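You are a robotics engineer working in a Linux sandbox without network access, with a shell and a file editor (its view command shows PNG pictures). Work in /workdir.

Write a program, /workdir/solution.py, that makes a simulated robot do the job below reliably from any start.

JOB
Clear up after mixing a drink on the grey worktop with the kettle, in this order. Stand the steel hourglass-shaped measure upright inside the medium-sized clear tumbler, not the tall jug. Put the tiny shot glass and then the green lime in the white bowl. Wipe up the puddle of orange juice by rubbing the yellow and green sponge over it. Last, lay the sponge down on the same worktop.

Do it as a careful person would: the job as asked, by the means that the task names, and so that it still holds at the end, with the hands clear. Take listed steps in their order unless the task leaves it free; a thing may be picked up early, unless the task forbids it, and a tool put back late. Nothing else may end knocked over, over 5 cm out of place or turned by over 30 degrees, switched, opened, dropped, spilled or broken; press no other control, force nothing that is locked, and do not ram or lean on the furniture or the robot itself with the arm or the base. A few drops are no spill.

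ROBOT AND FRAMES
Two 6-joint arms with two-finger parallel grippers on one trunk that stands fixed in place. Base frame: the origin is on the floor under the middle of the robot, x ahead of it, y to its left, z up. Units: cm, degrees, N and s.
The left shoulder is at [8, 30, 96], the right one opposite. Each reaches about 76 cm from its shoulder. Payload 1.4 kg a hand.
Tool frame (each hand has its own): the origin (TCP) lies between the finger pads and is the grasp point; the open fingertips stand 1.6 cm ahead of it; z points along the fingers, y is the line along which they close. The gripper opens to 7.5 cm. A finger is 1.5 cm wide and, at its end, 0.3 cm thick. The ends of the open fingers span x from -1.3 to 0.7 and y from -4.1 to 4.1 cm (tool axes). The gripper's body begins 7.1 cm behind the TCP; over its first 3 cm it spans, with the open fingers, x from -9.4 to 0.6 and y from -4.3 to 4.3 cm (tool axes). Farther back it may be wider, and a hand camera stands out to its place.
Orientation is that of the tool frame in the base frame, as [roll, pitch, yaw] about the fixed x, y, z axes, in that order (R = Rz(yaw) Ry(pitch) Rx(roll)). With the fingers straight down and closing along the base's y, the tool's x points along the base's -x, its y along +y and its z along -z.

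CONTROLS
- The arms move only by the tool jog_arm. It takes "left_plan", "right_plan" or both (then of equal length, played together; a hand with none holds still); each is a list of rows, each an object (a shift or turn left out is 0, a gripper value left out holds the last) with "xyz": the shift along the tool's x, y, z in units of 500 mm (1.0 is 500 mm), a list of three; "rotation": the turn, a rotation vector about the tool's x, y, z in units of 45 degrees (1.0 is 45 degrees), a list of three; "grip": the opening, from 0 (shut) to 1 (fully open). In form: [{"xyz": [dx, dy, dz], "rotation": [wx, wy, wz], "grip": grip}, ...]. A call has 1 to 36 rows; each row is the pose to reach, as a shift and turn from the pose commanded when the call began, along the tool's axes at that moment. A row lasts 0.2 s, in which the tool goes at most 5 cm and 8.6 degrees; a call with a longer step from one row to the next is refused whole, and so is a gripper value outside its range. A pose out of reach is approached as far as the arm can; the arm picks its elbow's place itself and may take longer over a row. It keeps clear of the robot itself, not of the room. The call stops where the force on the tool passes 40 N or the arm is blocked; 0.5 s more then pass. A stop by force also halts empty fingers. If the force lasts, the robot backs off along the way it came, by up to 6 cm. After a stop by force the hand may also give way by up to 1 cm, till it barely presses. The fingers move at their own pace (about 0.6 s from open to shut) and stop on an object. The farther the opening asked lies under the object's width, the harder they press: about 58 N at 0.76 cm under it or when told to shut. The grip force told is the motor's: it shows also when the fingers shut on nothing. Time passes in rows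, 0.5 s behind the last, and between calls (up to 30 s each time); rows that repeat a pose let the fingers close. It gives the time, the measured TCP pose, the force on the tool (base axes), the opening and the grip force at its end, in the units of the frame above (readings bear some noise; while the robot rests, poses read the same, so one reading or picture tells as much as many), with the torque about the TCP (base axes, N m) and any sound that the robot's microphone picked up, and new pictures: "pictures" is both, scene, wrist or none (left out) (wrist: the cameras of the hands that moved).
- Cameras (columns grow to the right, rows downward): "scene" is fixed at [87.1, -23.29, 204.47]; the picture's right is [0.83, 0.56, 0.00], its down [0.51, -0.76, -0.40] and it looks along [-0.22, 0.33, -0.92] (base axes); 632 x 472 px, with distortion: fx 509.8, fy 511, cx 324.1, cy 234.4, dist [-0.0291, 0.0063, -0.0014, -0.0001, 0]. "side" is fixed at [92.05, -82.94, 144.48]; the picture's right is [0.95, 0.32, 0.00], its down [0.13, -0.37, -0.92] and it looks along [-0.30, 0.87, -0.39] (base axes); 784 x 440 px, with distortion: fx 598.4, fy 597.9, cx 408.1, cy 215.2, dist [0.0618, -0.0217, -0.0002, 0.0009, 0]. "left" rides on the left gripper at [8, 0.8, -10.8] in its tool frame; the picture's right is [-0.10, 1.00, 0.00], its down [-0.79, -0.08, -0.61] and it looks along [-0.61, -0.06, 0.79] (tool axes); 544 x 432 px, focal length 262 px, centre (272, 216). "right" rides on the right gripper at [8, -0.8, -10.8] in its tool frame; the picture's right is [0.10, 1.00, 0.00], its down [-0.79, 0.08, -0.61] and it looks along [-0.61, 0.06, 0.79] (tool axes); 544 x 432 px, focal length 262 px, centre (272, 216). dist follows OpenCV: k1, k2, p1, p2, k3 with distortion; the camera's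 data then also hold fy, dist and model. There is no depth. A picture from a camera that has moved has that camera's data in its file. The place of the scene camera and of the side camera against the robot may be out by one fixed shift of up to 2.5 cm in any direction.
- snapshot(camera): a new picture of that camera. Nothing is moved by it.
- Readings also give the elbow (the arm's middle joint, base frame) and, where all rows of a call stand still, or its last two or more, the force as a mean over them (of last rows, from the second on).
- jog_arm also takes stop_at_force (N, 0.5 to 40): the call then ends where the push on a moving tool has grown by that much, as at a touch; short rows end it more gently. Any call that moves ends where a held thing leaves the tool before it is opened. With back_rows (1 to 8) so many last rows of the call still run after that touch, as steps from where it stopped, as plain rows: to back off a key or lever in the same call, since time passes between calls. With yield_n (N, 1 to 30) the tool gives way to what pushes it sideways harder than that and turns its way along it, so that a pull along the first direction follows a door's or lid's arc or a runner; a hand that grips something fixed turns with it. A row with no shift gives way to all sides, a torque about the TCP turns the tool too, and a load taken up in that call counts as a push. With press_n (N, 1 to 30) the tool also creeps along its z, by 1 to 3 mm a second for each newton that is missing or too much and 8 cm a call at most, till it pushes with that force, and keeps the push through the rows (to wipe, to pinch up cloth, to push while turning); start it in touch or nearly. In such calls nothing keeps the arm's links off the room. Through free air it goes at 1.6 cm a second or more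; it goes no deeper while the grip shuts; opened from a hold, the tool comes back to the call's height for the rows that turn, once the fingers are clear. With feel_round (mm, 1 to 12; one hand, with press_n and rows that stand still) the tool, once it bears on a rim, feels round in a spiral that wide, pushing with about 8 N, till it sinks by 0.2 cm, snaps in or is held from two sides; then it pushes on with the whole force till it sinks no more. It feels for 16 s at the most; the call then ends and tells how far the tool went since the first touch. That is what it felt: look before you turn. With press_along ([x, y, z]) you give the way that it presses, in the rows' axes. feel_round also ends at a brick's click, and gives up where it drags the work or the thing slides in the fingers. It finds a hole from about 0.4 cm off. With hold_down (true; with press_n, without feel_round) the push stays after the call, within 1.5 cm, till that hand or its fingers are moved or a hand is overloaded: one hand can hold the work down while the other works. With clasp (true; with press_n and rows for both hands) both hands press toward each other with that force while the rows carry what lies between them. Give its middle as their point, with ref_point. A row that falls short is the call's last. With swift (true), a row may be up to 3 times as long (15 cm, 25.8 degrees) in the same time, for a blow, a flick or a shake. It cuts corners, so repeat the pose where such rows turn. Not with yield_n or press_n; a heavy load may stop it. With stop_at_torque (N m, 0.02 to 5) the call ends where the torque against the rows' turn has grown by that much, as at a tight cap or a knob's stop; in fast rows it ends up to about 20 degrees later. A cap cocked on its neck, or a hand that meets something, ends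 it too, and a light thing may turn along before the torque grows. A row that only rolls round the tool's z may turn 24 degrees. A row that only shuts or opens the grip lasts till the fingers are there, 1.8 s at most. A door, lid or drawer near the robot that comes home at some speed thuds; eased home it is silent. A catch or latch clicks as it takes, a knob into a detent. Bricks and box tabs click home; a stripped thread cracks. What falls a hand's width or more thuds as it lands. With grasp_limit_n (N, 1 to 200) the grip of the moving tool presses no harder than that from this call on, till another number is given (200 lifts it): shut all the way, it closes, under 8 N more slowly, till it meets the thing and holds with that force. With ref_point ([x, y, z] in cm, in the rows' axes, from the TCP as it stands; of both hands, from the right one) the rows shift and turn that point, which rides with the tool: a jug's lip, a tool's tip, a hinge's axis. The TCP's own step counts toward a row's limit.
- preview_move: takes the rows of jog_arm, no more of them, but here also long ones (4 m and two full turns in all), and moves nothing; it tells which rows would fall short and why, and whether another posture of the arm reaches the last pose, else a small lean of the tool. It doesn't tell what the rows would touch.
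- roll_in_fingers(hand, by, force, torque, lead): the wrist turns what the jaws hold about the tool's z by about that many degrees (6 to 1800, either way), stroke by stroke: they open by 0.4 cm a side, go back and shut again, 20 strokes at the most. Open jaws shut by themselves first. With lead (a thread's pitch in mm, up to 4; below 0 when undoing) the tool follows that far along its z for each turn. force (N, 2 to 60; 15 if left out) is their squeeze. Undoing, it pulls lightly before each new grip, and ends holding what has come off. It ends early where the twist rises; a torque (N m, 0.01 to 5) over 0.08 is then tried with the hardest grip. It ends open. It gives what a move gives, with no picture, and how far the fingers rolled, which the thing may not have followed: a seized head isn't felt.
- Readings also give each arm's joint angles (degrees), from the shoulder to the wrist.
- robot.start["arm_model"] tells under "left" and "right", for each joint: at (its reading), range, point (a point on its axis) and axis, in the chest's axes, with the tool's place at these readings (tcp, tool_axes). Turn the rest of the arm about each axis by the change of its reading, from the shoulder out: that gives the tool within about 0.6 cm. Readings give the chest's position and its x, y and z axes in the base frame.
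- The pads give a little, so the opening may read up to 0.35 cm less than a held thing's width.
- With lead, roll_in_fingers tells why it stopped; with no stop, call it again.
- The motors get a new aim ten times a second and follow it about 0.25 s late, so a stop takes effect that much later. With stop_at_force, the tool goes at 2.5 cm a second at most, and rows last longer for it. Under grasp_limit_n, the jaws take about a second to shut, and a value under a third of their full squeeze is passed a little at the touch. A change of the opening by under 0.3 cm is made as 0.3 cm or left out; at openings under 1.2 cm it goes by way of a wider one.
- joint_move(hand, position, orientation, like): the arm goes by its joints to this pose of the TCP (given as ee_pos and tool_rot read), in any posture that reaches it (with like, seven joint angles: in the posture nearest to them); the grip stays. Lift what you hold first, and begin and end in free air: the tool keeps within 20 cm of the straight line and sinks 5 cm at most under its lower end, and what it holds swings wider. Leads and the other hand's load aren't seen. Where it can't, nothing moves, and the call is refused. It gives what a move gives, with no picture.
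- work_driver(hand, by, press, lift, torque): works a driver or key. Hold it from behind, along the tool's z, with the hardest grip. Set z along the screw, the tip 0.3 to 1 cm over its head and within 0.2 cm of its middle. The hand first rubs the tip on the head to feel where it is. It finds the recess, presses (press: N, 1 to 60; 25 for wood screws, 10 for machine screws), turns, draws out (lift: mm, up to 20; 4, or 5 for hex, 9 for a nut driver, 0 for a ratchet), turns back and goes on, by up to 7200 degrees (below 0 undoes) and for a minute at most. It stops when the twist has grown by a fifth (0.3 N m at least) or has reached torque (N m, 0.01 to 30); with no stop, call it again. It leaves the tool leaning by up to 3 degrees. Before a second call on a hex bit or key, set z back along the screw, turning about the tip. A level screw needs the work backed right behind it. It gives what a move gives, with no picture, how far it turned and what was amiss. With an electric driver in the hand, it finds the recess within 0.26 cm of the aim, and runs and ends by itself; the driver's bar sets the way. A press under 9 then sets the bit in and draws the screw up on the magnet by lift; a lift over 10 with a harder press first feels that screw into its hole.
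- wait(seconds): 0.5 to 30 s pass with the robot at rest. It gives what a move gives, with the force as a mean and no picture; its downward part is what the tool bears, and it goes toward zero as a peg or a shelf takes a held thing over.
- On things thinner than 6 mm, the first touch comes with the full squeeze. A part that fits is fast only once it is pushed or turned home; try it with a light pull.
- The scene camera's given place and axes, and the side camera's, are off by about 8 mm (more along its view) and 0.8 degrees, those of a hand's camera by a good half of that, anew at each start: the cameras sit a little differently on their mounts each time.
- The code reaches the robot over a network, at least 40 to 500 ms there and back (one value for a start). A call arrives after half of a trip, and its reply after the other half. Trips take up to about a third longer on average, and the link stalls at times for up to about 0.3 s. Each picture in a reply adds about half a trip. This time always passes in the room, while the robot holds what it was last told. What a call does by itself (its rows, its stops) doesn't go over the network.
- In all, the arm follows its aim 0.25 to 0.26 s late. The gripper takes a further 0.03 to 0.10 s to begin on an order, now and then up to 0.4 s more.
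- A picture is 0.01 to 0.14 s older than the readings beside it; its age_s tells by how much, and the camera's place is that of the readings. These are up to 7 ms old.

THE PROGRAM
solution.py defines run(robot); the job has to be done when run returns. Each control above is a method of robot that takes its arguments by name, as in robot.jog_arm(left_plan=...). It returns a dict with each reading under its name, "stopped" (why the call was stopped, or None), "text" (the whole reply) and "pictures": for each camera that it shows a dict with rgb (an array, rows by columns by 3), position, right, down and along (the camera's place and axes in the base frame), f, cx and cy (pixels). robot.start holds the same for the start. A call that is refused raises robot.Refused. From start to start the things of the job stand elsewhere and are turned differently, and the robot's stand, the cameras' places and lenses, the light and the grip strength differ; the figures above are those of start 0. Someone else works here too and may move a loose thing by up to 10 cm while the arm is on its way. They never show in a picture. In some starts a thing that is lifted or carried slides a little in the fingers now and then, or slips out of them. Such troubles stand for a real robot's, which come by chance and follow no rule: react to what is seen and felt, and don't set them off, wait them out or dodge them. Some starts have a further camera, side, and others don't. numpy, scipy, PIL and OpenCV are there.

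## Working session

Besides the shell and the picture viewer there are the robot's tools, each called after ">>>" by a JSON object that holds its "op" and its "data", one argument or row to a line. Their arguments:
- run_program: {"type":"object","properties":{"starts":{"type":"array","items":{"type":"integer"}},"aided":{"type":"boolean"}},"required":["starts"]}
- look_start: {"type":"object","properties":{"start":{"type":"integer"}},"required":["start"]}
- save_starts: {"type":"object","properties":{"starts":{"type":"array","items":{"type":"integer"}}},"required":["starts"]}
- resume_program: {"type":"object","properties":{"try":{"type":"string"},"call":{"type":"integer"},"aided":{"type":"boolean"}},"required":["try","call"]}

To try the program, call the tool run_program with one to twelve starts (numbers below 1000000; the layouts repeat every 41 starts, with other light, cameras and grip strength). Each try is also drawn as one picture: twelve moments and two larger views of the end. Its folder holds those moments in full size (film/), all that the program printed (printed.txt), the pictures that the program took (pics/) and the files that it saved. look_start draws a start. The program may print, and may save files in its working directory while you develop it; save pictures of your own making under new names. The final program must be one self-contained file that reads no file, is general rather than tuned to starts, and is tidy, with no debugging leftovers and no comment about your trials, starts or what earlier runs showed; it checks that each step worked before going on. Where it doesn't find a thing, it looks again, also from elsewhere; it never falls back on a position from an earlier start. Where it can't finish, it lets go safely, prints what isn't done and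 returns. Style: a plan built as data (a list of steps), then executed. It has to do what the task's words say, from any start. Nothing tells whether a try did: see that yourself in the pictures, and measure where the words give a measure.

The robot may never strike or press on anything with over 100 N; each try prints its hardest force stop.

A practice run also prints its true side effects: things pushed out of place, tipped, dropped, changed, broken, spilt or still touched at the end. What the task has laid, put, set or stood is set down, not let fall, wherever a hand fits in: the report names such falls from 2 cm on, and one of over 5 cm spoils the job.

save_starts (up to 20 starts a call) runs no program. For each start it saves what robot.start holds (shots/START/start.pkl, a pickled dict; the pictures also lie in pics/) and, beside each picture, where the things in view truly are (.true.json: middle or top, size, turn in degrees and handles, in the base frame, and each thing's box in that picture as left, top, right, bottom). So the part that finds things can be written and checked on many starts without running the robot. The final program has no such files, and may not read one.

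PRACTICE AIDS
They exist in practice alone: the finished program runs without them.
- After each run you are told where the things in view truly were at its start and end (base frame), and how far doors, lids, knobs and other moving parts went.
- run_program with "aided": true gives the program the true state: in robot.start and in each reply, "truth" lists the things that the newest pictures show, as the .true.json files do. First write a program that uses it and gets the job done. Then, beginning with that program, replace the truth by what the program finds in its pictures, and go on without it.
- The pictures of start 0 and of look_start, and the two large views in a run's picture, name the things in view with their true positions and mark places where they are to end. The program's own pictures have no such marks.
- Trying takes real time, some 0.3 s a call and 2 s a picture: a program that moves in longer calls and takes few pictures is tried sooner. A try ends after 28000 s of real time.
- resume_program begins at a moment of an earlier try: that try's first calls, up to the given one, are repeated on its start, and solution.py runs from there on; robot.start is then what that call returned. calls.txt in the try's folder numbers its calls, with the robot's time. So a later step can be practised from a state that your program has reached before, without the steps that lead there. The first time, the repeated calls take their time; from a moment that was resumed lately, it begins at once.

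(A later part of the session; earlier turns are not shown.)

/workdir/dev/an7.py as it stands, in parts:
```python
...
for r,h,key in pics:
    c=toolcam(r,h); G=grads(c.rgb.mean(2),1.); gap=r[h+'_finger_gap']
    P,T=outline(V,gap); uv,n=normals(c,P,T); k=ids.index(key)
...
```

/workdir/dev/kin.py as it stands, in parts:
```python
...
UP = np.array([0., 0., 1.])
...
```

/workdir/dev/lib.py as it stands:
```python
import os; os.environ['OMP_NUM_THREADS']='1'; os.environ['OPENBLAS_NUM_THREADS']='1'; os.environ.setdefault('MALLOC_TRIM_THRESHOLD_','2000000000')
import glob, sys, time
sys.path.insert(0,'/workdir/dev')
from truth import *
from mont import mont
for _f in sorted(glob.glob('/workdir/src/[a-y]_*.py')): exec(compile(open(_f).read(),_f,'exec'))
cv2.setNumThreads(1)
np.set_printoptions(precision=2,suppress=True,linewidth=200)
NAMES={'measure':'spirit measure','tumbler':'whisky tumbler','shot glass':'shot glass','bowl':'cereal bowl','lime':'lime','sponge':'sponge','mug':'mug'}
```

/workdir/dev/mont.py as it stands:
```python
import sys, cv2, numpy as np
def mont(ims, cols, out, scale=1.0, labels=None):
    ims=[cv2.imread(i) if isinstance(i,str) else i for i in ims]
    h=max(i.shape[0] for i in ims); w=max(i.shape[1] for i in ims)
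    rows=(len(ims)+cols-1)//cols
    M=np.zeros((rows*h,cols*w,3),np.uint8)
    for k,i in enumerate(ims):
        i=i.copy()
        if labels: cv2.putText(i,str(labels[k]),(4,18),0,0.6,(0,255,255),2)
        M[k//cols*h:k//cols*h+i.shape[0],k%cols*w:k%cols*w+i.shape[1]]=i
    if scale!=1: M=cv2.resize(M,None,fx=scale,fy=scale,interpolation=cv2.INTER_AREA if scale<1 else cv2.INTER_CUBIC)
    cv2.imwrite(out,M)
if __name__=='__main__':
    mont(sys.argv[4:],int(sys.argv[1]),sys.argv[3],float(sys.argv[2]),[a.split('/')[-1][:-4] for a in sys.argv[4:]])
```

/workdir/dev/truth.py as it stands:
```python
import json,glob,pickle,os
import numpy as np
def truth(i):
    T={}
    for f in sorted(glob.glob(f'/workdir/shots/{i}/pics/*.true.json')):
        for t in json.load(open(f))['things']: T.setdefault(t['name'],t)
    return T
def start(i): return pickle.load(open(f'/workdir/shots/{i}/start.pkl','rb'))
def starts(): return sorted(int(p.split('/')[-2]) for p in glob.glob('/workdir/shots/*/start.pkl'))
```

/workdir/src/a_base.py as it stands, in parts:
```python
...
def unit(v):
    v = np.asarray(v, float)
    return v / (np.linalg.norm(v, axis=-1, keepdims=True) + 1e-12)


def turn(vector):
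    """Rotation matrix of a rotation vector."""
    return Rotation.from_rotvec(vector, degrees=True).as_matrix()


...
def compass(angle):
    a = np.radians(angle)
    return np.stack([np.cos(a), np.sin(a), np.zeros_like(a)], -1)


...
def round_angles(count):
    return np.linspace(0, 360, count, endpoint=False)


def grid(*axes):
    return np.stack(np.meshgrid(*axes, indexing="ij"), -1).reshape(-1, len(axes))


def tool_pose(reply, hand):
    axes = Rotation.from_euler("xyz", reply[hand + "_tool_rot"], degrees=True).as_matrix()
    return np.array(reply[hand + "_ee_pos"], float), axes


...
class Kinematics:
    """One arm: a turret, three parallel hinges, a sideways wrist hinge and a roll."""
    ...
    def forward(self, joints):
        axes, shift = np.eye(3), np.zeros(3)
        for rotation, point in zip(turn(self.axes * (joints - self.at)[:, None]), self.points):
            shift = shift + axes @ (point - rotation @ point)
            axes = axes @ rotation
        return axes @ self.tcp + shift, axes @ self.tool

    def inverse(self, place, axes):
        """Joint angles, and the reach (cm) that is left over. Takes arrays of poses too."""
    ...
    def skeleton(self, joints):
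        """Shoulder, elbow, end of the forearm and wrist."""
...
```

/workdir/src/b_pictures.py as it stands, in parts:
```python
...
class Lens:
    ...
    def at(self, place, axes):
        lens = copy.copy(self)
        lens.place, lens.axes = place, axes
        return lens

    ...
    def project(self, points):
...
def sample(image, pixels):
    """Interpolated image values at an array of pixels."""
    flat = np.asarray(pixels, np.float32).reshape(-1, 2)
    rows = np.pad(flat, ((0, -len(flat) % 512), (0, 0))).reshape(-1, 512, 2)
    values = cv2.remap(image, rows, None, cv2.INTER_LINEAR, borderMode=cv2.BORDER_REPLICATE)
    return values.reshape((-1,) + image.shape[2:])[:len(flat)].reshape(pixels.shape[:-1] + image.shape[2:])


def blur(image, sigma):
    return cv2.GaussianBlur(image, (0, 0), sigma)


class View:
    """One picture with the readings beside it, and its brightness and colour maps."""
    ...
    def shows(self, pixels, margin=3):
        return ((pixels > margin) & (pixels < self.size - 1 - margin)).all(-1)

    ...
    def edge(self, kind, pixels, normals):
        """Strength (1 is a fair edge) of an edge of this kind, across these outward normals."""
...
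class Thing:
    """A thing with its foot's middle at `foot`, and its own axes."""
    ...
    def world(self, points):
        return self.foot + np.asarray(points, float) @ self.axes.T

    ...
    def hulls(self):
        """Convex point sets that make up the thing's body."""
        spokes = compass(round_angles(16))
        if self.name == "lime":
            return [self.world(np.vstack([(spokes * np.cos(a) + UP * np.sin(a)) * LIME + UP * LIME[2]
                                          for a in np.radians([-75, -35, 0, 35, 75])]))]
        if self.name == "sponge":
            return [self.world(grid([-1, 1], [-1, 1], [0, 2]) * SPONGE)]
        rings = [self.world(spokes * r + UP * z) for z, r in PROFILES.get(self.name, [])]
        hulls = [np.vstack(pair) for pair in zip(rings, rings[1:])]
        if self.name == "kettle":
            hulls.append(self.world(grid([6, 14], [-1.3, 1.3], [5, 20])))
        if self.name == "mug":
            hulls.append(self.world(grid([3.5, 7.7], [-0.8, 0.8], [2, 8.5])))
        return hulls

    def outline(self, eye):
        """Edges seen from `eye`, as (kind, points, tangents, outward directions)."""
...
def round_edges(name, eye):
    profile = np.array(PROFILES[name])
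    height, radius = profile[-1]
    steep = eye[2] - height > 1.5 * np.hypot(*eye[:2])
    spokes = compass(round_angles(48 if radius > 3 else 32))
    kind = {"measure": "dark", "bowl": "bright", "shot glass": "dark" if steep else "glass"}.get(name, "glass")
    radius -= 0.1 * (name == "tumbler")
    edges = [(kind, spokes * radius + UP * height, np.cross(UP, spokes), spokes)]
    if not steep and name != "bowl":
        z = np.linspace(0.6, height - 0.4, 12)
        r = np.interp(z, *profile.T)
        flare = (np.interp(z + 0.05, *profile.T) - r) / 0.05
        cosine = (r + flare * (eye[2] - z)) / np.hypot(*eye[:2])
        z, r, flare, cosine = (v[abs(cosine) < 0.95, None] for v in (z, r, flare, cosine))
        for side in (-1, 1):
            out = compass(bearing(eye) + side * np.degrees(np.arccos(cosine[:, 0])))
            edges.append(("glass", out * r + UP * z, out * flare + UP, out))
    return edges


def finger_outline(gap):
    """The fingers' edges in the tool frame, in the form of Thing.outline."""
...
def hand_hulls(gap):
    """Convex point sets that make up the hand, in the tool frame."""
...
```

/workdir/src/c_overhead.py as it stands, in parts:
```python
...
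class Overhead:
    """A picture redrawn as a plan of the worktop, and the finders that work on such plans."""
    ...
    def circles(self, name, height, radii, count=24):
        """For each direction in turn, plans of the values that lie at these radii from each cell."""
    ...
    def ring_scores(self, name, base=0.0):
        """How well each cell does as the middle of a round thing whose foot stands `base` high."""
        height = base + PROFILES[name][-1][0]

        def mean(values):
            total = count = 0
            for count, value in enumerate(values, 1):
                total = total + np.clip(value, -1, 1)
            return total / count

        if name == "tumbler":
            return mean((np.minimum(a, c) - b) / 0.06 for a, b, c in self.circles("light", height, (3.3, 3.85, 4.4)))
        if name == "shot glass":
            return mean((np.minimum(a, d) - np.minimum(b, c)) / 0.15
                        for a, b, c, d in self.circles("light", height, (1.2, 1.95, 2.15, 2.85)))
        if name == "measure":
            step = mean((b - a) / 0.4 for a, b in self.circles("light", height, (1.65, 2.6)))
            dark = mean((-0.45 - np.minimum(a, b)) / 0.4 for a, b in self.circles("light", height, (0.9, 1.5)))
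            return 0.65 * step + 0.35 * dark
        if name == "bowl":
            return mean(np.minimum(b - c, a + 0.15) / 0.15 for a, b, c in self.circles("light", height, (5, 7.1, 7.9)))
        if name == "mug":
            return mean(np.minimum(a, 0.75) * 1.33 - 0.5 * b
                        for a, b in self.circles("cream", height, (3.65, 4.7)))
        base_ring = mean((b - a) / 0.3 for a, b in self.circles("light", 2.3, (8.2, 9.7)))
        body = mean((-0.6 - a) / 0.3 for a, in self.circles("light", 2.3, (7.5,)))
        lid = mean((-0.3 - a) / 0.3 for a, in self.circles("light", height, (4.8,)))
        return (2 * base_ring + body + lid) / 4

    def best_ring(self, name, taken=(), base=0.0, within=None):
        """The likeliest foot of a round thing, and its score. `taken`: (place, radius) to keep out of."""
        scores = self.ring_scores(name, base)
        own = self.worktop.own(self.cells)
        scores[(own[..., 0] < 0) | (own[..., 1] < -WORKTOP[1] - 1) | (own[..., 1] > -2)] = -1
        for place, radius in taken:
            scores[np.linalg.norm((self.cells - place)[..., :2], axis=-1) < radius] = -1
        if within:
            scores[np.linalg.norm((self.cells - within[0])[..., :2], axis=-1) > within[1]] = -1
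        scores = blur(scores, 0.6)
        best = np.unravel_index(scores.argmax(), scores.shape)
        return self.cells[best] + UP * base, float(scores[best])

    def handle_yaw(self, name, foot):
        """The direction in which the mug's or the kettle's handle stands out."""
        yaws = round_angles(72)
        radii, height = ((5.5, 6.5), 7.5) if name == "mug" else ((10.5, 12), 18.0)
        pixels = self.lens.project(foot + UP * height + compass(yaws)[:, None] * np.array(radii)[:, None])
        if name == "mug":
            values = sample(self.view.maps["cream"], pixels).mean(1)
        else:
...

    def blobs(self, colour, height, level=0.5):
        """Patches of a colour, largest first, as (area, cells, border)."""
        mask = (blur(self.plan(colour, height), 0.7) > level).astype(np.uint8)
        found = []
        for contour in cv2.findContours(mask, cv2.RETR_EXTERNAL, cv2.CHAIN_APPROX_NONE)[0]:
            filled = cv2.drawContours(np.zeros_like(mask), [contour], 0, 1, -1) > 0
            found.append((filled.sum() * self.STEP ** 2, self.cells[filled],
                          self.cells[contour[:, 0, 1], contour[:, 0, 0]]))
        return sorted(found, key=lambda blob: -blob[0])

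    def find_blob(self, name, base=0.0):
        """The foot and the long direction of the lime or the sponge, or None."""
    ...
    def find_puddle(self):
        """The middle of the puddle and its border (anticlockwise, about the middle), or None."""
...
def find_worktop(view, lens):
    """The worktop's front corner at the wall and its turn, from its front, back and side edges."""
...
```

View /workdir/v/m1.png

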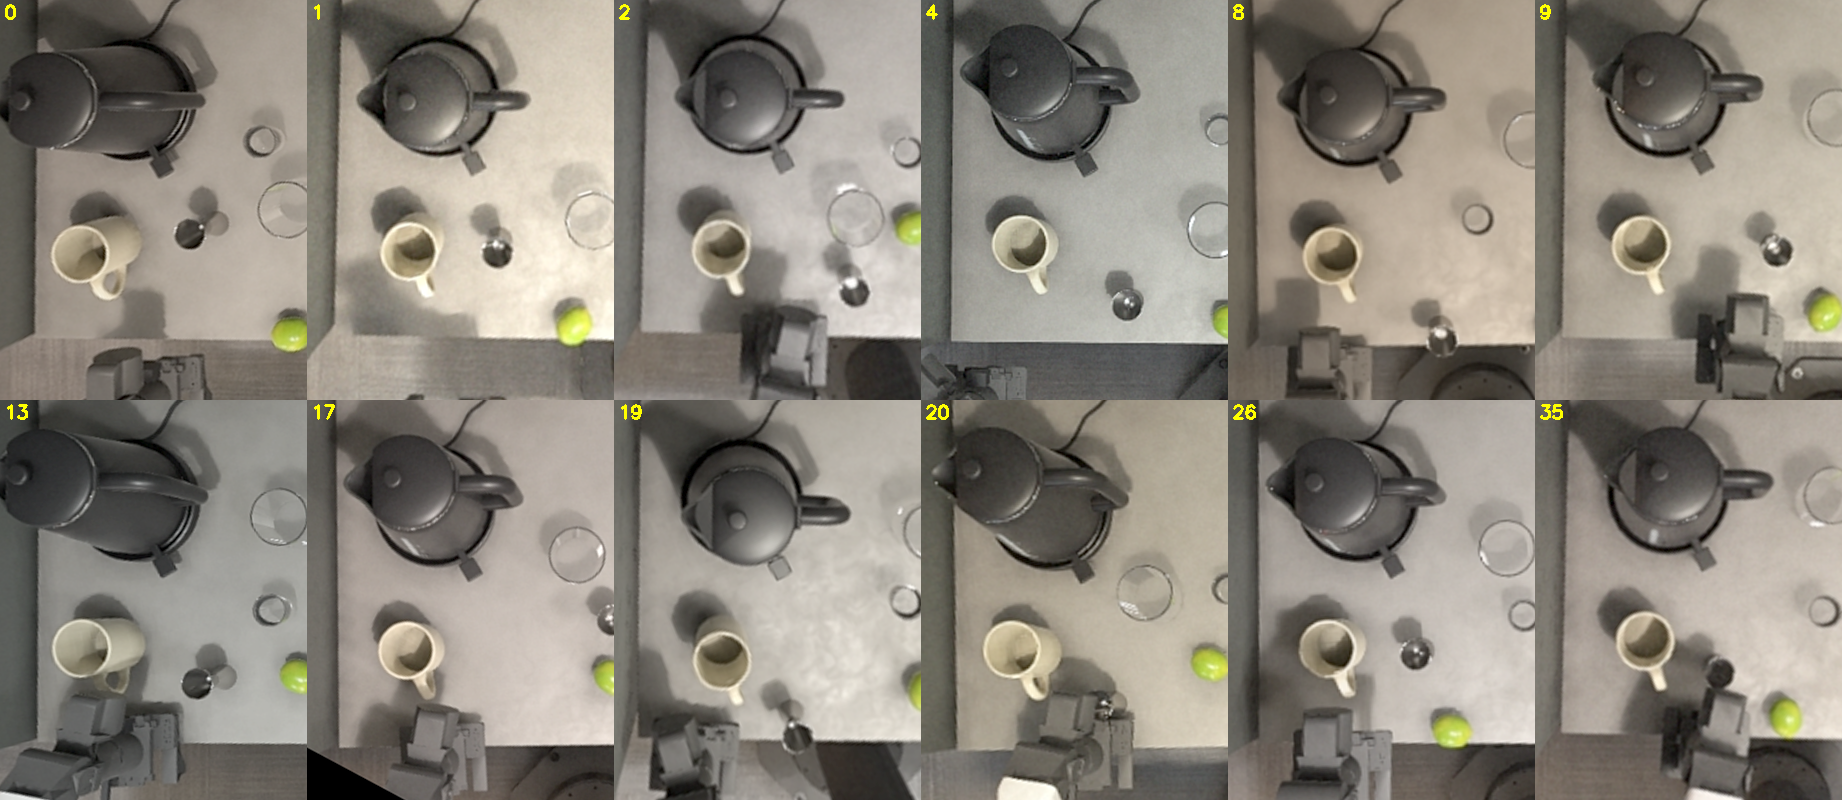

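```bash
cd /workdir; python3 - <<'E'
import re
s=open('src/c_overhead.py').read()
a=s.index('        if name == "mug":\n            return mean(np.minimum(a, 0.75)'); b=s.index('    def blobs(')
s=s[:a]+'''        if name == "mug":
            cream = mean(2 * a - 1 for a, in self.circles("cream", height, (3.4,)))
            return (cream + mean((b - a) / 0.15 for a, b in self.circles("light", height, (2.9, 3.7)))) / 2
        ring = mean(np.clip(np.minimum(b - a - 0.2, -0.9 - a) / 0.3, 0, 1)
                    for a, b in self.circles("light", 2.3, (8.4, 9.4), 48))
        return ring + mean((-0.4 - a) / 0.3 for a, in self.circles("light", height, (4.5,))) / 2 - 0.5

    def best_ring(self, name, free, base=0.0):
        """The likeliest foot of a round thing among the `free` cells, and its score."""
        own = self.worktop.own(self.cells)
        free = free & (own[..., 0] > 0) & (own[..., 1] > -WORKTOP[1] - 1) & (own[..., 1] < -2)
        scores = np.where(free, blur(self.ring_scores(name, base), 0.6), -1)
        best = np.unravel_index(scores.argmax(), scores.shape)
        return self.cells[best] + UP * base, float(scores[best])

    def handle_yaw(self, name, foot):
        """The direction in which the mug's or the kettle's handle stands out."""
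        yaws = round_angles(72)
        radius, heights = (6.6, (3.5, 5, 6.5, 8)) if name == "mug" else (11.7, (6, 9, 12, 15, 18))
        pixels = self.lens.project(foot + compass(yaws)[:, None] * radius + np.outer(heights, UP))
        if name == "mug":
            values = sample(self.view.maps["cream"], pixels)
        else:
            values = np.clip(-sample(self.view.maps["light"], pixels), 0, 0.8)
        beside = np.maximum(np.roll(values, 3, 0), np.roll(values, -3, 0))
        return yaws[(values - 0.7 * beside).mean(1).argmax()]

'''+s[b:]
open('src/c_overhead.py','w').write(s)
s=open('src/b_pictures.py').read()
s=s.replace('hulls.append(self.world(grid([6, 14], [-1.3, 1.3], [5, 20])))','hulls.append(self.world(grid([6, 13.2], [-1.3, 1.3], [5, 20])))')
open('src/b_pictures.py','w').write(s)
E
cat > src/d_world.py <<'E'
# -------------------------------------------------------------------------------- what the robot knows

class Cover:
    """Which body is nearest to the camera at each pixel."""

    def __init__(self, view, lens, bodies):
        self.view, self.lens = view, lens
        self.names = list(bodies)
        self.owner = np.full(view.size[::-1], -1, np.int16)
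        self.depth = np.full(view.size[::-1], np.inf, np.float32)
        hulls = [(np.linalg.norm(hull.mean(0) - lens.place), k, hull)
                 for k, name in enumerate(self.names) for hull in bodies[name] if lens.depth(hull).max() > 1]
        for depth, k, hull in sorted(hulls, key=lambda entry: -entry[0]):
            polygon = cv2.convexHull(np.round(lens.project(hull)).astype(np.int32))
            for image, value in ((self.owner, k), (self.depth, float(depth))):
                cv2.fillConvexPoly(image, polygon, value)
                cv2.polylines(image, [polygon], True, value, 5)

    def sees(self, points, name=None, bulk=0.0):
        """Which points lie in the picture with no other body in front of them."""
        pixels = self.lens.project(points)
        x, y = np.moveaxis(np.clip(np.round(pixels), 0, self.view.size - 1).astype(int), -1, 0)
        clear = self.depth[y, x] > np.linalg.norm(points - self.lens.place, axis=-1) + bulk
        if name in self.names:
            clear |= self.owner[y, x] == self.names.index(name)
        return clear & self.view.shows(pixels) & (self.lens.depth(points) > 3)


class World:
    """A Kalman filter over the things' places and the errors of the cameras and joint readings."""

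    SPREADS = {                              # what is expected of each error before anything is seen
        "scene": [0.6] * 3 + [1.6] * 3,      # turn and shift of the overhead camera
        "joints": [0.9, 0.9, 0.9, 2.2, 2.2, 2.2],
        "mount": [0.3] * 3 + [0.45] * 3,     # turn and shift of a hand camera
        "play": [0.35] * 3 + [0.15] * 3,     # turn and shift of a hand, new with each picture
        "thing": [1.5, 1.5, 10.0],           # x, y and yaw of a thing that has just been found
    }
    SEEN = {"puddle": 0.4, "lime": 0.45, "sponge": 0.45, "bowl": 0.35, "worktop": 0.35, "fingers": 0.3,
            "measure": 0.3, "tumbler": 0.25, "shot glass": 0.25}
    CLEAR = ("tumbler", "shot glass")

    def __init__(self, start):
        self.kinematics = {hand: Kinematics(start, hand) for hand in HANDS}
        self.state, self.spread, self.slots = np.zeros(0), np.zeros((0, 0)), {}
        self.things = {}
        self.held = dict.fromkeys(HANDS)     # what a hand carries, in its tool frame
        self.renew("scene", self.SPREADS["scene"])
        for hand in HANDS:
            for part in ("joints", "mount", "play"):
                self.renew((hand, part), self.SPREADS[part])

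    def renew(self, key, spreads):
        """Forget what is known of these entries of the state, or add them."""
        if key not in self.slots:
            self.slots[key] = len(self.state) + np.arange(len(spreads))
            self.state = np.pad(self.state, (0, len(spreads)))
            self.spread = np.pad(self.spread, (0, len(spreads)))
        slot = self.slots[key]
        self.state[slot] = self.spread[slot] = self.spread[:, slot] = 0
        self.spread[slot, slot] = np.square(spreads)

    def put(self, thing, spreads=None):
        self.things[thing.name] = thing
        self.renew(thing.name, spreads or self.SPREADS["thing"])

    def thing(self, name, state=None):
        x, y, yaw = (self.state if state is None else state)[self.slots[name]]
        thing = self.things[name]
        return Thing(name, thing.foot + [x, y, 0], turn(UP * yaw) @ thing.axes, thing.border)

    def true_pose(self, hand, place, axes, state=None):
        """Where the tool truly is when it reads so."""
        state = self.state if state is None else state
        arm, play = self.kinematics[hand], state[self.slots[hand, "play"]]
        joints = arm.inverse(place, axes)[0]
        (p0, a0), (p1, a1) = arm.forward(joints), arm.forward(joints + state[self.slots[hand, "joints"]])
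        return place + p1 - p0 + play[3:], turn(play[:3]) @ a1 @ a0.T @ axes

    def read_pose(self, hand, place, axes):
        """How the tool reads when it truly is there."""
        arm, play = self.kinematics[hand], self.state[self.slots[hand, "play"]]
        joints = arm.inverse(place - play[3:], turn(-play[:3]) @ axes)[0]
        return arm.forward(joints - self.state[self.slots[hand, "joints"]])

    def tool_lens(self, view, state):
        """A hand camera in its tool's frame."""
        place, axes = tool_pose(view.reply, view.camera)
        mount = state[self.slots[view.camera, "mount"]]
        return view.lens.at(axes.T @ (view.lens.place - place) + mount[3:],
                            turn(mount[:3]) @ axes.T @ view.lens.axes)

    def lens(self, view, state=None):
        state = self.state if state is None else state
        if view.camera == "scene":
            error = state[self.slots["scene"]]
            return view.lens.at(view.lens.place + error[3:], turn(error[:3]) @ view.lens.axes)
        place, axes = self.true_pose(view.camera, *tool_pose(view.reply, view.camera), state)
        lens = self.tool_lens(view, state)
        return lens.at(place + axes @ lens.place, axes @ lens.axes)

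    def cover(self, view, without=()):
        bodies = {name: self.thing(name).hulls() for name in self.things if name not in self.CLEAR + without}
        for hand in HANDS:
            read = tool_pose(view.reply, hand)
            place, axes = self.true_pose(hand, *read)
            bodies[hand] = [place + hull @ axes.T for hull in hand_hulls(view.reply[hand + "_finger_gap"])]
            if self.held[hand]:
                bodies[hand + " load"] = [place + hull @ axes.T for hull in self.held[hand].hulls()]
            if view.camera != hand:
                arm = self.kinematics[hand]
                joints = np.vstack([arm.skeleton(arm.inverse(*read)[0]), place + axes @ [-4.4, 0, -9]])
                ball = unit(grid([-1, 0, 1], [-1, 0, 1], [-1, 0, 1])) * 5
                bodies[hand] += [np.vstack([a + ball, b + ball]) for a, b in zip(joints, joints[1:])]
                bodies[hand].append(place + (ball * 0.8 + [-9.5, 0, -17]) @ axes.T)
        return Cover(view, self.lens(view), bodies)

    def balance(self, view):
        cells = self.thing("worktop").world(grid(np.arange(1, 50, 1.5), np.arange(-70, -5, 1.5), [0]))
        view.balance(self.lens(view).project(cells[self.cover(view).sees(cells)]))

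    def track(self, view, name, loose=0.0, cover=None):
        """Search a picture for a thing's outline near where it is expected, and learn from it.

        `loose` widens the search as if the thing might have been moved that far.
        Returns how well the outline was seen (None if it is out of sight).
        """
        if name == "fingers":
            keys = [(view.camera, "mount")]
        else:
            keys = ["scene"] if view.camera == "scene" else [(view.camera, p) for p in ("joints", "mount", "play")]
            keys.append(name)
        slots = np.concatenate([self.slots[key] for key in keys])

        def model(state, eye=None):
            if name == "fingers":
                return self.tool_lens(view, state), finger_outline(view.reply[view.camera + "_finger_gap"])
            return self.lens(view, state), self.thing(name, state).outline(eye)

        lens = self.tool_lens(view, self.state) if name == "fingers" else self.lens(view)
        edges = model(self.state, lens.place)[1]
        points = np.vstack([edge[1] for edge in edges])
        shown = view.shows(lens.project(points)) if name == "fingers" else (cover or self.cover(view)).sees(points, name)
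        if shown.sum() < max(12, 0.35 * len(shown)):
            return None
        kinds, normals = (v[shown] for v in outline_normals(lens, edges))
        own = points[shown] if name == "fingers" else self.thing(name).own(points[shown])

        def pixels(change):
            state = self.state.copy()
            state[slots] += change
            if name == "fingers":
                return self.tool_lens(view, state).project(own)
            return self.lens(view, state).project(self.thing(name, state).world(own))

        spread = self.spread.copy()
        if loose:
            slot = self.slots[name]
            spread[slot, slot] += np.square([loose, loose, 8 * loose])
        fit = OutlineFit(view, pixels, kinds, normals, spread[np.ix_(slots, slots)])
        if fit.score > self.SEEN[name]:
            gain = spread[:, slots] @ fit.rows.T @ np.linalg.inv(fit.total)
            self.state = self.state + gain @ fit.surprise
            self.spread = spread - gain @ fit.total @ gain.T
        self.fit = fit
        return fit.score


def outline_normals(lens, edges):
    """Each outline point's kind of edge and its outward normal in the picture."""
    points, tangents, out = (np.vstack([edge[k] for edge in edges]) for k in (1, 2, 3))
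    pixels = lens.project(points)
    normals = unit(lens.project(points + 0.02 * unit(tangents)) - pixels)[:, ::-1] * [1, -1]
    normals *= np.sign(((lens.project(points + 0.02 * unit(out)) - pixels) * normals).sum(-1, keepdims=True))
    return np.concatenate([[edge[0]] * len(edge[1]) for edge in edges]), normals


class OutlineFit:
    """Fits an outline to a picture. `pixels` gives its points for a change of some parameters."""

    def __init__(self, view, pixels, kinds, normals, spread):
        self.view, self.pixels, self.kinds, self.normals, self.spread = view, pixels, kinds, normals, spread
        self.change = np.zeros(len(spread))
        self.search()
        for reach in (3.0, 2.0):
            self.refine(reach)
        self.score = float(self.grade(self.pixels(self.change)))

    def strength(self, pixels):
        """Edge strengths at pixels of shape (..., points, 2)."""
        result = np.zeros(pixels.shape[:-1], np.float32)
        for kind in set(self.kinds):
            these = self.kinds == kind
            result[..., these] = self.view.edge(kind, pixels[..., these, :], self.normals[these])
        return result * self.view.shows(pixels, 1)

    def grade(self, pixels):
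        strength = self.strength(pixels)
        return (strength / (1 + abs(strength))).mean(-1)

    def linearise(self):
        now = self.pixels(self.change)
        steps = 0.01 * np.eye(len(self.change))
        return now, np.stack([(self.pixels(self.change + step) - now) / 0.01 for step in steps], -1)

    def search(self):
        """Try the outline on a grid along the three ways in which it is least certain."""
        now, slopes = self.linearise()
        values, vectors = np.linalg.eigh(self.spread)
        root = vectors * np.sqrt(np.maximum(values, 0))
        _, sizes, ways = np.linalg.svd(np.einsum("ni,nij->nj", self.normals, slopes) @ root, full_matrices=False)
        sizes, ways = sizes[:3] * np.sqrt(2 / len(now)), ways[:3]
        centre, half = np.zeros(3), np.full(3, 3.5)
        while True:
            step = max(1.2, (np.prod(np.maximum(2 * half * sizes, 1.2)) / 9000) ** (1 / 3))
            counts = np.floor(half * sizes / step).astype(int)
            tries = centre + grid(*[np.arange(-n, n + 1) * step / max(size, 1e-6) for n, size in zip(counts, sizes)])
            changes = tries @ ways @ root.T
            shifts = (changes @ slopes.reshape(-1, len(root)).T).astype(np.float32)
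            grades = self.grade(now.astype(np.float32) + shifts.reshape(len(tries), -1, 2))
            best = (grades - 0.006 * np.square(tries).sum(1)).argmax()
            centre, half = tries[best], 2 * step / np.maximum(sizes, 1e-6)
            if step <= 1.2:
                self.change = changes[best]
                return

    def refine(self, reach):
        """Match each point to the nearest edge along its normal, and solve for the parameters."""
        now, slopes = self.linearise()
        offsets = np.arange(-reach, reach + 0.01, 0.25)
        strength = self.strength(now + offsets[:, None, None] * self.normals)
        peaks = np.zeros_like(strength)
        peaks[1:-1] = np.where((strength[1:-1] >= strength[:-2]) & (strength[1:-1] > strength[2:]), strength[1:-1], 0)
        peaks = peaks / (1 + abs(peaks)) * np.exp(-0.5 * (offsets[:, None] / reach) ** 2)
        found, quality = offsets[peaks.argmax(0)], peaks.max(0)
        self.rows = np.einsum("ni,nij->nj", self.normals, slopes)
        self.surprise = found + self.rows @ self.change
        shared = np.column_stack([self.normals, np.ones(len(now))]) * 0.45
        expected = self.rows @ self.spread @ self.rows.T + shared @ shared.T
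        misfit = found
        for _ in range(3):
            noise = np.where(quality > 0.2, 0.35 * (1 + misfit ** 2) / np.maximum(quality, 0.2), 1e4)
            self.total = expected + np.diag(noise)
            weights = np.linalg.solve(self.total, self.surprise)
            misfit = noise * weights
        self.change = self.spread @ self.rows.T @ weights


E
cat > src/e_eyes.py <<'E'
def survey(world, view):
    """Find everything in an overhead picture. Returns the scores of the things that were found."""
    if "worktop" not in world.things:
        view.balance(view.lens.project(grid(np.arange(50, 80), np.arange(-25, 25), [TOP])))
        corner, yaw = find_worktop(view, view.lens)
        world.put(Thing("worktop", corner, turn(UP * yaw)), [3.0, 3.0, 1.0])
    world.balance(view)
    plan = Overhead(view, world.lens(view), world.thing("worktop"))
    found = {}

    def note(name, foot, yaw=0.0, border=None):
        world.put(Thing(name, foot, turn(UP * yaw), border), [3.0, 3.0, 10.0])

    for name in ("lime", "sponge"):
        blob = plan.find_blob(name)
        if blob:
            note(name, *blob)
            found[name] = 1.0
    puddle = plan.find_puddle()
    if puddle:
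        note("puddle", puddle[0], border=puddle[1])
        found["puddle"] = 1.0
    for name in ("bowl", "kettle", "mug", "tumbler", "shot glass", "measure"):
        free = world.cover(view).sees(plan.cells + UP * PROFILES[name][-1][0], bulk=50)
        for other in set(found) & set(PROFILES):
            room = PROFILES[other][0][1] + PROFILES[name][0][1] + 2.5 * (other == "kettle")
            free &= np.linalg.norm(plan.cells - world.thing(other).foot, axis=-1) > room
        foot, found[name] = plan.best_ring(name, free)
        note(name, foot, plan.handle_yaw(name, foot) if name in ("kettle", "mug") else 0.0)
    cover = world.cover(view)
    for name in world.SEEN:
        if name in world.things:
            found[name] = (found.get(name), world.track(view, name, cover=cover))
    return found
E
cat > dev/t_scene.py <<'E'
from lib import *
E=[]
for i in starts():
    r=start(i); T=truth(i); v=View(r,'scene'); t0=time.time()
    W=World(r); S=survey(W,v)
    m=np.array(T['mug']['centre'][:2])
    tr={n:np.array(T[k]['centre'][:2]) for n,k in NAMES.items() if k in T}; tr['mug']=m+[1.79,.65]; tr['kettle']=m+[23,-2.2]; tr['worktop']=m+[-12,12.55]
    F={n:W.thing(n).foot[:2] for n in W.things}
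    ns=[n for n in ('bowl','lime','shot glass','tumbler','sponge') if n in tr and n in F]
    A=np.array([complex(*F[n]) for n in ns]); B=np.array([complex(*tr[n]) for n in ns]); k=np.linalg.lstsq(np.c_[A,A*0+1],B,rcond=None)[0]
    e={n:abs(k[0]*complex(*F[n])+k[1]-complex(*tr[n])) for n in F if n in tr}
    sc=lambda s: '/'.join('--' if x is None else f'{x*100:.0f}' for x in np.atleast_1d(np.array(s,object)))
    print(f'{i:2d} {abs(k[0]):.3f}',' '.join(f"{n[:3]} {e.get(n,-1):.1f} {sc(S.get(n))}" for n in ('worktop','kettle','mug','bowl','tumbler','shot glass','measure','lime','sponge')),round(W.thing('mug').yaw),round(W.thing('kettle').yaw),f'{time.time()-t0:.1f}s')
E
cd dev; export MALLOC_TRIM_THRESHOLD_=2000000000 MALLOC_MMAP_THRESHOLD_=2000000000; python3 t_scene.py | sed 's/ 100\// /g;s/ --\// /'
```

```text
 0 1.006 wor 1.4 75 ket 0.9 48 mug 0.6 83 bow 0.0 74/74 tum 0.1 71/90 sho 0.2 97/78 mea 0.2 98/83 lim 0.2 74 spo 0.2 72 -160 -85 4.3s
 1 1.005 wor 1.0 77 ket 0.3 63 mug 0.3 83 bow 0.1 60/50 tum 0.2 61/84 sho 0.3 90/75 mea 10.9 84/79 lim 0.3 74 spo 0.2 73 -155 -145 3.4s
 2 0.999 wor 1.5 77 ket 0.7 67 mug 0.4 88 bow 0.2 72/38 tum 0.1 60/71 sho 0.2 87/72 mea 33.9 84/71 lim 0.1 75 spo 0.1 73 -155 -95 2.3s
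 3 1.005 wor 1.3 82 ket 1.0 56 mug 0.3 70 bow 0.1 89/82 tum 0.1 68/91 sho 0.2 92/78 mea 0.1 86/84 lim 0.0 77 spo 0.0 70 -160 -155 3.0s
 4 1.008 wor 1.3 84 ket 0.9 55 mug 0.4 78 bow 0.1 89/83 tum 0.1 62/92 sho 0.1 88/77 mea 0.2 73/56 lim 0.1 76 spo 0.1 73 -160 -145 2.0s
 5 1.011 wor 0.8 83 ket 0.6 64 mug 0.3 75 bow 0.2 90/77 tum -1.0 62/88 sho 0.2 95/78 mea 16.4 84/72 lim 0.1 76 spo 0.1 75 -155 -150 2.7s
 6 1.010 wor 2.0 78 ket 1.4 57 mug 0.3 80 bow 0.1 85/82 tum 0.1 52/94 sho 0.2 92/80 mea 28.9 84/59 lim 0.1 76 spo 0.0 72 -165 -155 2.6s
 7 1.011 wor 1.1 79 ket 0.8 48 mug 0.3 81 bow 0.0 94/85 tum 0.2 65/88 sho 0.1 94/76 mea 0.2 98/86 lim 0.1 75 spo 0.0 73 -145 -85 3.1s
 8 1.003 wor 0.6 80 ket 0.0 71 mug 0.8 83 bow 0.2 86/71 tum -1.0 66/86 sho 0.1 96/75 mea 25.2 89/75 lim 0.1 75 spo 0.2 74 -155 -145 3.0s
 9 1.005 wor 1.7 75 ket 1.1 59 mug 0.4 86 bow 0.2 77/58 tum 0.1 69/85 sho 0.3 95/74 mea 23.9 85/75 lim 0.1 76 spo 0.1 74 -155 -150 2.2s
10 1.000 wor 1.7 74 ket 1.6 44 mug 1.1 77 bow 0.1 87/83 tum 0.2 50/89 sho 0.2 92/75 mea 0.1 90/87 lim 0.1 77 spo 0.1 73 -155 -80 1.7s
11 1.011 wor 1.3 84 ket 0.9 47 mug 0.6 79 bow 0.0 94/85 tum 0.1 64/92 sho 0.2 94/79 mea 0.2 96/77 lim 0.2 75 spo 0.1 73 -160 -145 2.5s
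12 1.046 wor 1.7 83 ket 2.2 55 mug 1.4 79 bow 1.0 94/84 tum 0.3 59/91 sho 0.2 91/80 mea 0.5 87/79 lim 0.5 76 spo 1.1 32 35 -145 1.9s
13 1.008 wor 1.6 83 ket 1.3 46 mug 1.2 86 bow 0.1 83/84 tum 0.1 46/91 sho 0.1 92/76 mea 0.3 97/79 lim 0.2 74 spo 0.1 66 -160 -140 1.9s
14 1.007 wor 1.3 86 ket 0.5 52 mug 0.2 79 bow 0.1 88/81 tum 0.1 58/91 sho 0.0 97/83 mea 0.2 90/80 lim 0.1 77 spo 0.0 71 -155 -145 2.8s
15 1.007 wor 1.1 82 ket 0.9 43 mug 0.8 80 bow 0.0 93/84 tum 0.2 65/91 sho 0.2 94/74 mea 0.2 98/86 lim 0.1 76 spo 0.1 72 -160 -150 3.1s
16 1.012 wor 1.3 77 ket 0.7 50 mug 0.4 75 bow 0.1 98/80 tum -1.0 68/78 sho 0.2 95/77 mea 0.2 95/85 lim 0.2 75 spo 0.0 75 -150 -150 2.3s
17 1.009 wor 1.2 80 ket 0.4 54 mug 0.3 84 bow 0.1 91/78 tum 0.1 65/90 sho 0.2 93/78 mea 0.1 78/71 lim 0.1 75 spo 0.0 72 -160 -145 3.3s
18 1.002 wor 1.3 77 ket 0.9 42 mug 0.3 80 bow 0.1 52/64 tum 0.1 47/90 sho 0.2 76/59 mea 0.2 84/76 lim 0.0 75 spo 0.0 70 -165 -90 3.7s
19 0.998 wor 1.2 61 ket 0.2 42 mug 0.9 90 bow 0.2 54/39 tum -1.0 61/83 sho 0.2 90/73 mea 15.5 87/79 lim 0.2 75 spo 0.1 73 -160 -95 3.5s
20 1.014 wor 1.1 82 ket 0.8 48 mug 0.3 73 bow 0.0 97/82 tum 0.1 71/81 sho 0.1 88/80 mea 9.5 70/67 lim 0.1 76 spo 0.1 74 -155 -145 2.3s
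22 1.006 wor 1.4 80 ket 0.5 39 mug 0.9 83 bow 0.0 95/85 tum 0.1 55/82 sho 0.1 91/69 mea 0.1 88/80 lim 0.1 76 spo 0.0 74 -145 -150 1.7s
23 1.009 wor 1.2 81 ket 0.4 52 mug 0.3 77 bow 0.1 92/81 tum 0.1 64/86 sho 0.2 98/78 mea 0.1 89/71 lim 0.0 75 spo 0.1 73 -155 -150 2.0s
24 1.011 wor 0.9 80 ket 1.1 53 mug 0.6 84 bow 0.0 93/86 tum 0.2 58/93 sho 0.2 94/80 mea 0.0 90/74 lim 0.0 77 spo 0.1 73 -155 -155 2.5s
25 1.009 wor 0.8 76 ket 0.4 53 mug 0.4 79 bow 0.1 74/66 tum 0.1 59/91 sho 0.2 92/81 mea 0.1 94/78 lim 0.1 75 spo 0.0 68 -155 -70 2.3s
26 1.004 wor 1.3 79 ket 0.9 56 mug 0.3 82 bow 0.1 78/65 tum 0.2 62/87 sho 0.2 99/80 mea 0.2 85/79 lim 0.1 74 spo 0.1 73 -155 -145 1.7s
27 1.011 wor 1.0 79 ket 1.0 46 mug 0.5 76 bow 0.1 97/85 tum 0.2 66/91 sho 0.2 88/70 mea 0.1 96/87 lim 0.1 75 spo 0.0 74 -160 -85 1.8s
28 1.005 wor 1.4 78 ket 0.6 52 mug 0.5 78 bow 0.1 89/78 tum -1.0 62/85 sho 0.1 95/75 mea 0.1 97/86 lim 0.1 76 spo 0.0 73 -160 -90 2.0s
29 1.005 wor 1.2 81 ket 1.2 47 mug 0.7 81 bow 0.1 63/79 tum 0.1 54/90 sho 0.2 89/80 mea 4.2 88/78 lim 0.1 76 spo 0.1 71 -155 -85 1.9s
30 1.004 wor 1.0 72 ket 0.4 50 mug 0.8 74 bow 0.1 47/43 tum -1.0 61/91 sho 0.2 93/77 mea 0.2 99/90 lim 0.2 74 spo 0.0 69 120 -70 4.4s
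31 1.007 wor 1.2 81 ket 0.8 57 mug 0.3 76 bow 0.1 92/80 tum -1.0 64/87 sho 0.1 91/78 mea 0.1 96/86 lim 0.0 76 spo 0.1 73 -155 -155 2.2s
32 1.014 wor 1.0 80 ket 0.5 68 mug 0.7 87 bow 0.3 85/60 tum 0.2 66/84 sho 0.3 87/70 mea 28.1 87/75 lim 0.1 75 spo 0.1 62 -175 -145 1.7s
33 1.013 wor 1.1 80 ket 1.0 53 mug 0.7 81 bow 0.0 96/84 tum 0.2 61/90 sho 0.2 94/76 mea 0.1 85/81 lim 0.1 77 spo 0.1 75 165 -155 2.1s
34 1.000 wor 1.5 80 ket 0.7 45 mug 0.8 82 bow 0.1 71/74 tum -1.0 57/90 sho 0.1 98/82 mea 0.1 91/80 lim 0.1 76 spo 0.1 71 -155 -145 1.7s
35 1.010 wor 1.2 79 ket 1.2 53 mug 0.4 86 bow 0.1 87/67 tum 0.2 69/83 sho 0.2 92/73 mea 0.2 90/66 lim 0.1 75 spo 0.1 73 -170 -150 1.6s
36 1.005 wor 1.7 67 ket 1.7 51 mug 0.9 79 bow 0.1 63/65 tum 0.1 58/91 sho 0.1 90/79 mea 4.4 86/77 lim 0.2 76 spo 0.1 72 -155 -140 1.9s
37 1.008 wor 0.9 80 ket 0.6 62 mug 0.3 77 bow 0.2 90/74 tum -1.0 69/87 sho 0.2 95/76 mea 16.0 83/74 lim 0.1 76 spo 0.1 76 -155 -150 1.7s
38 1.004 wor 1.3 78 ket 0.4 44 mug 0.8 81 bow 0.1 90/81 tum 0.2 61/84 sho 0.2 89/72 mea 0.1 95/87 lim 0.1 76 spo 0.1 74 -150 -150 1.5s
39 1.011 wor 4.1 71 ket 0.8 51 mug 0.9 90 bow 0.2 75/71 tum 0.1 65/88 sho 0.2 87/73 mea 30.3 88/68 lim 0.1 74 spo 0.1 73 -160 -140 1.7s
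```

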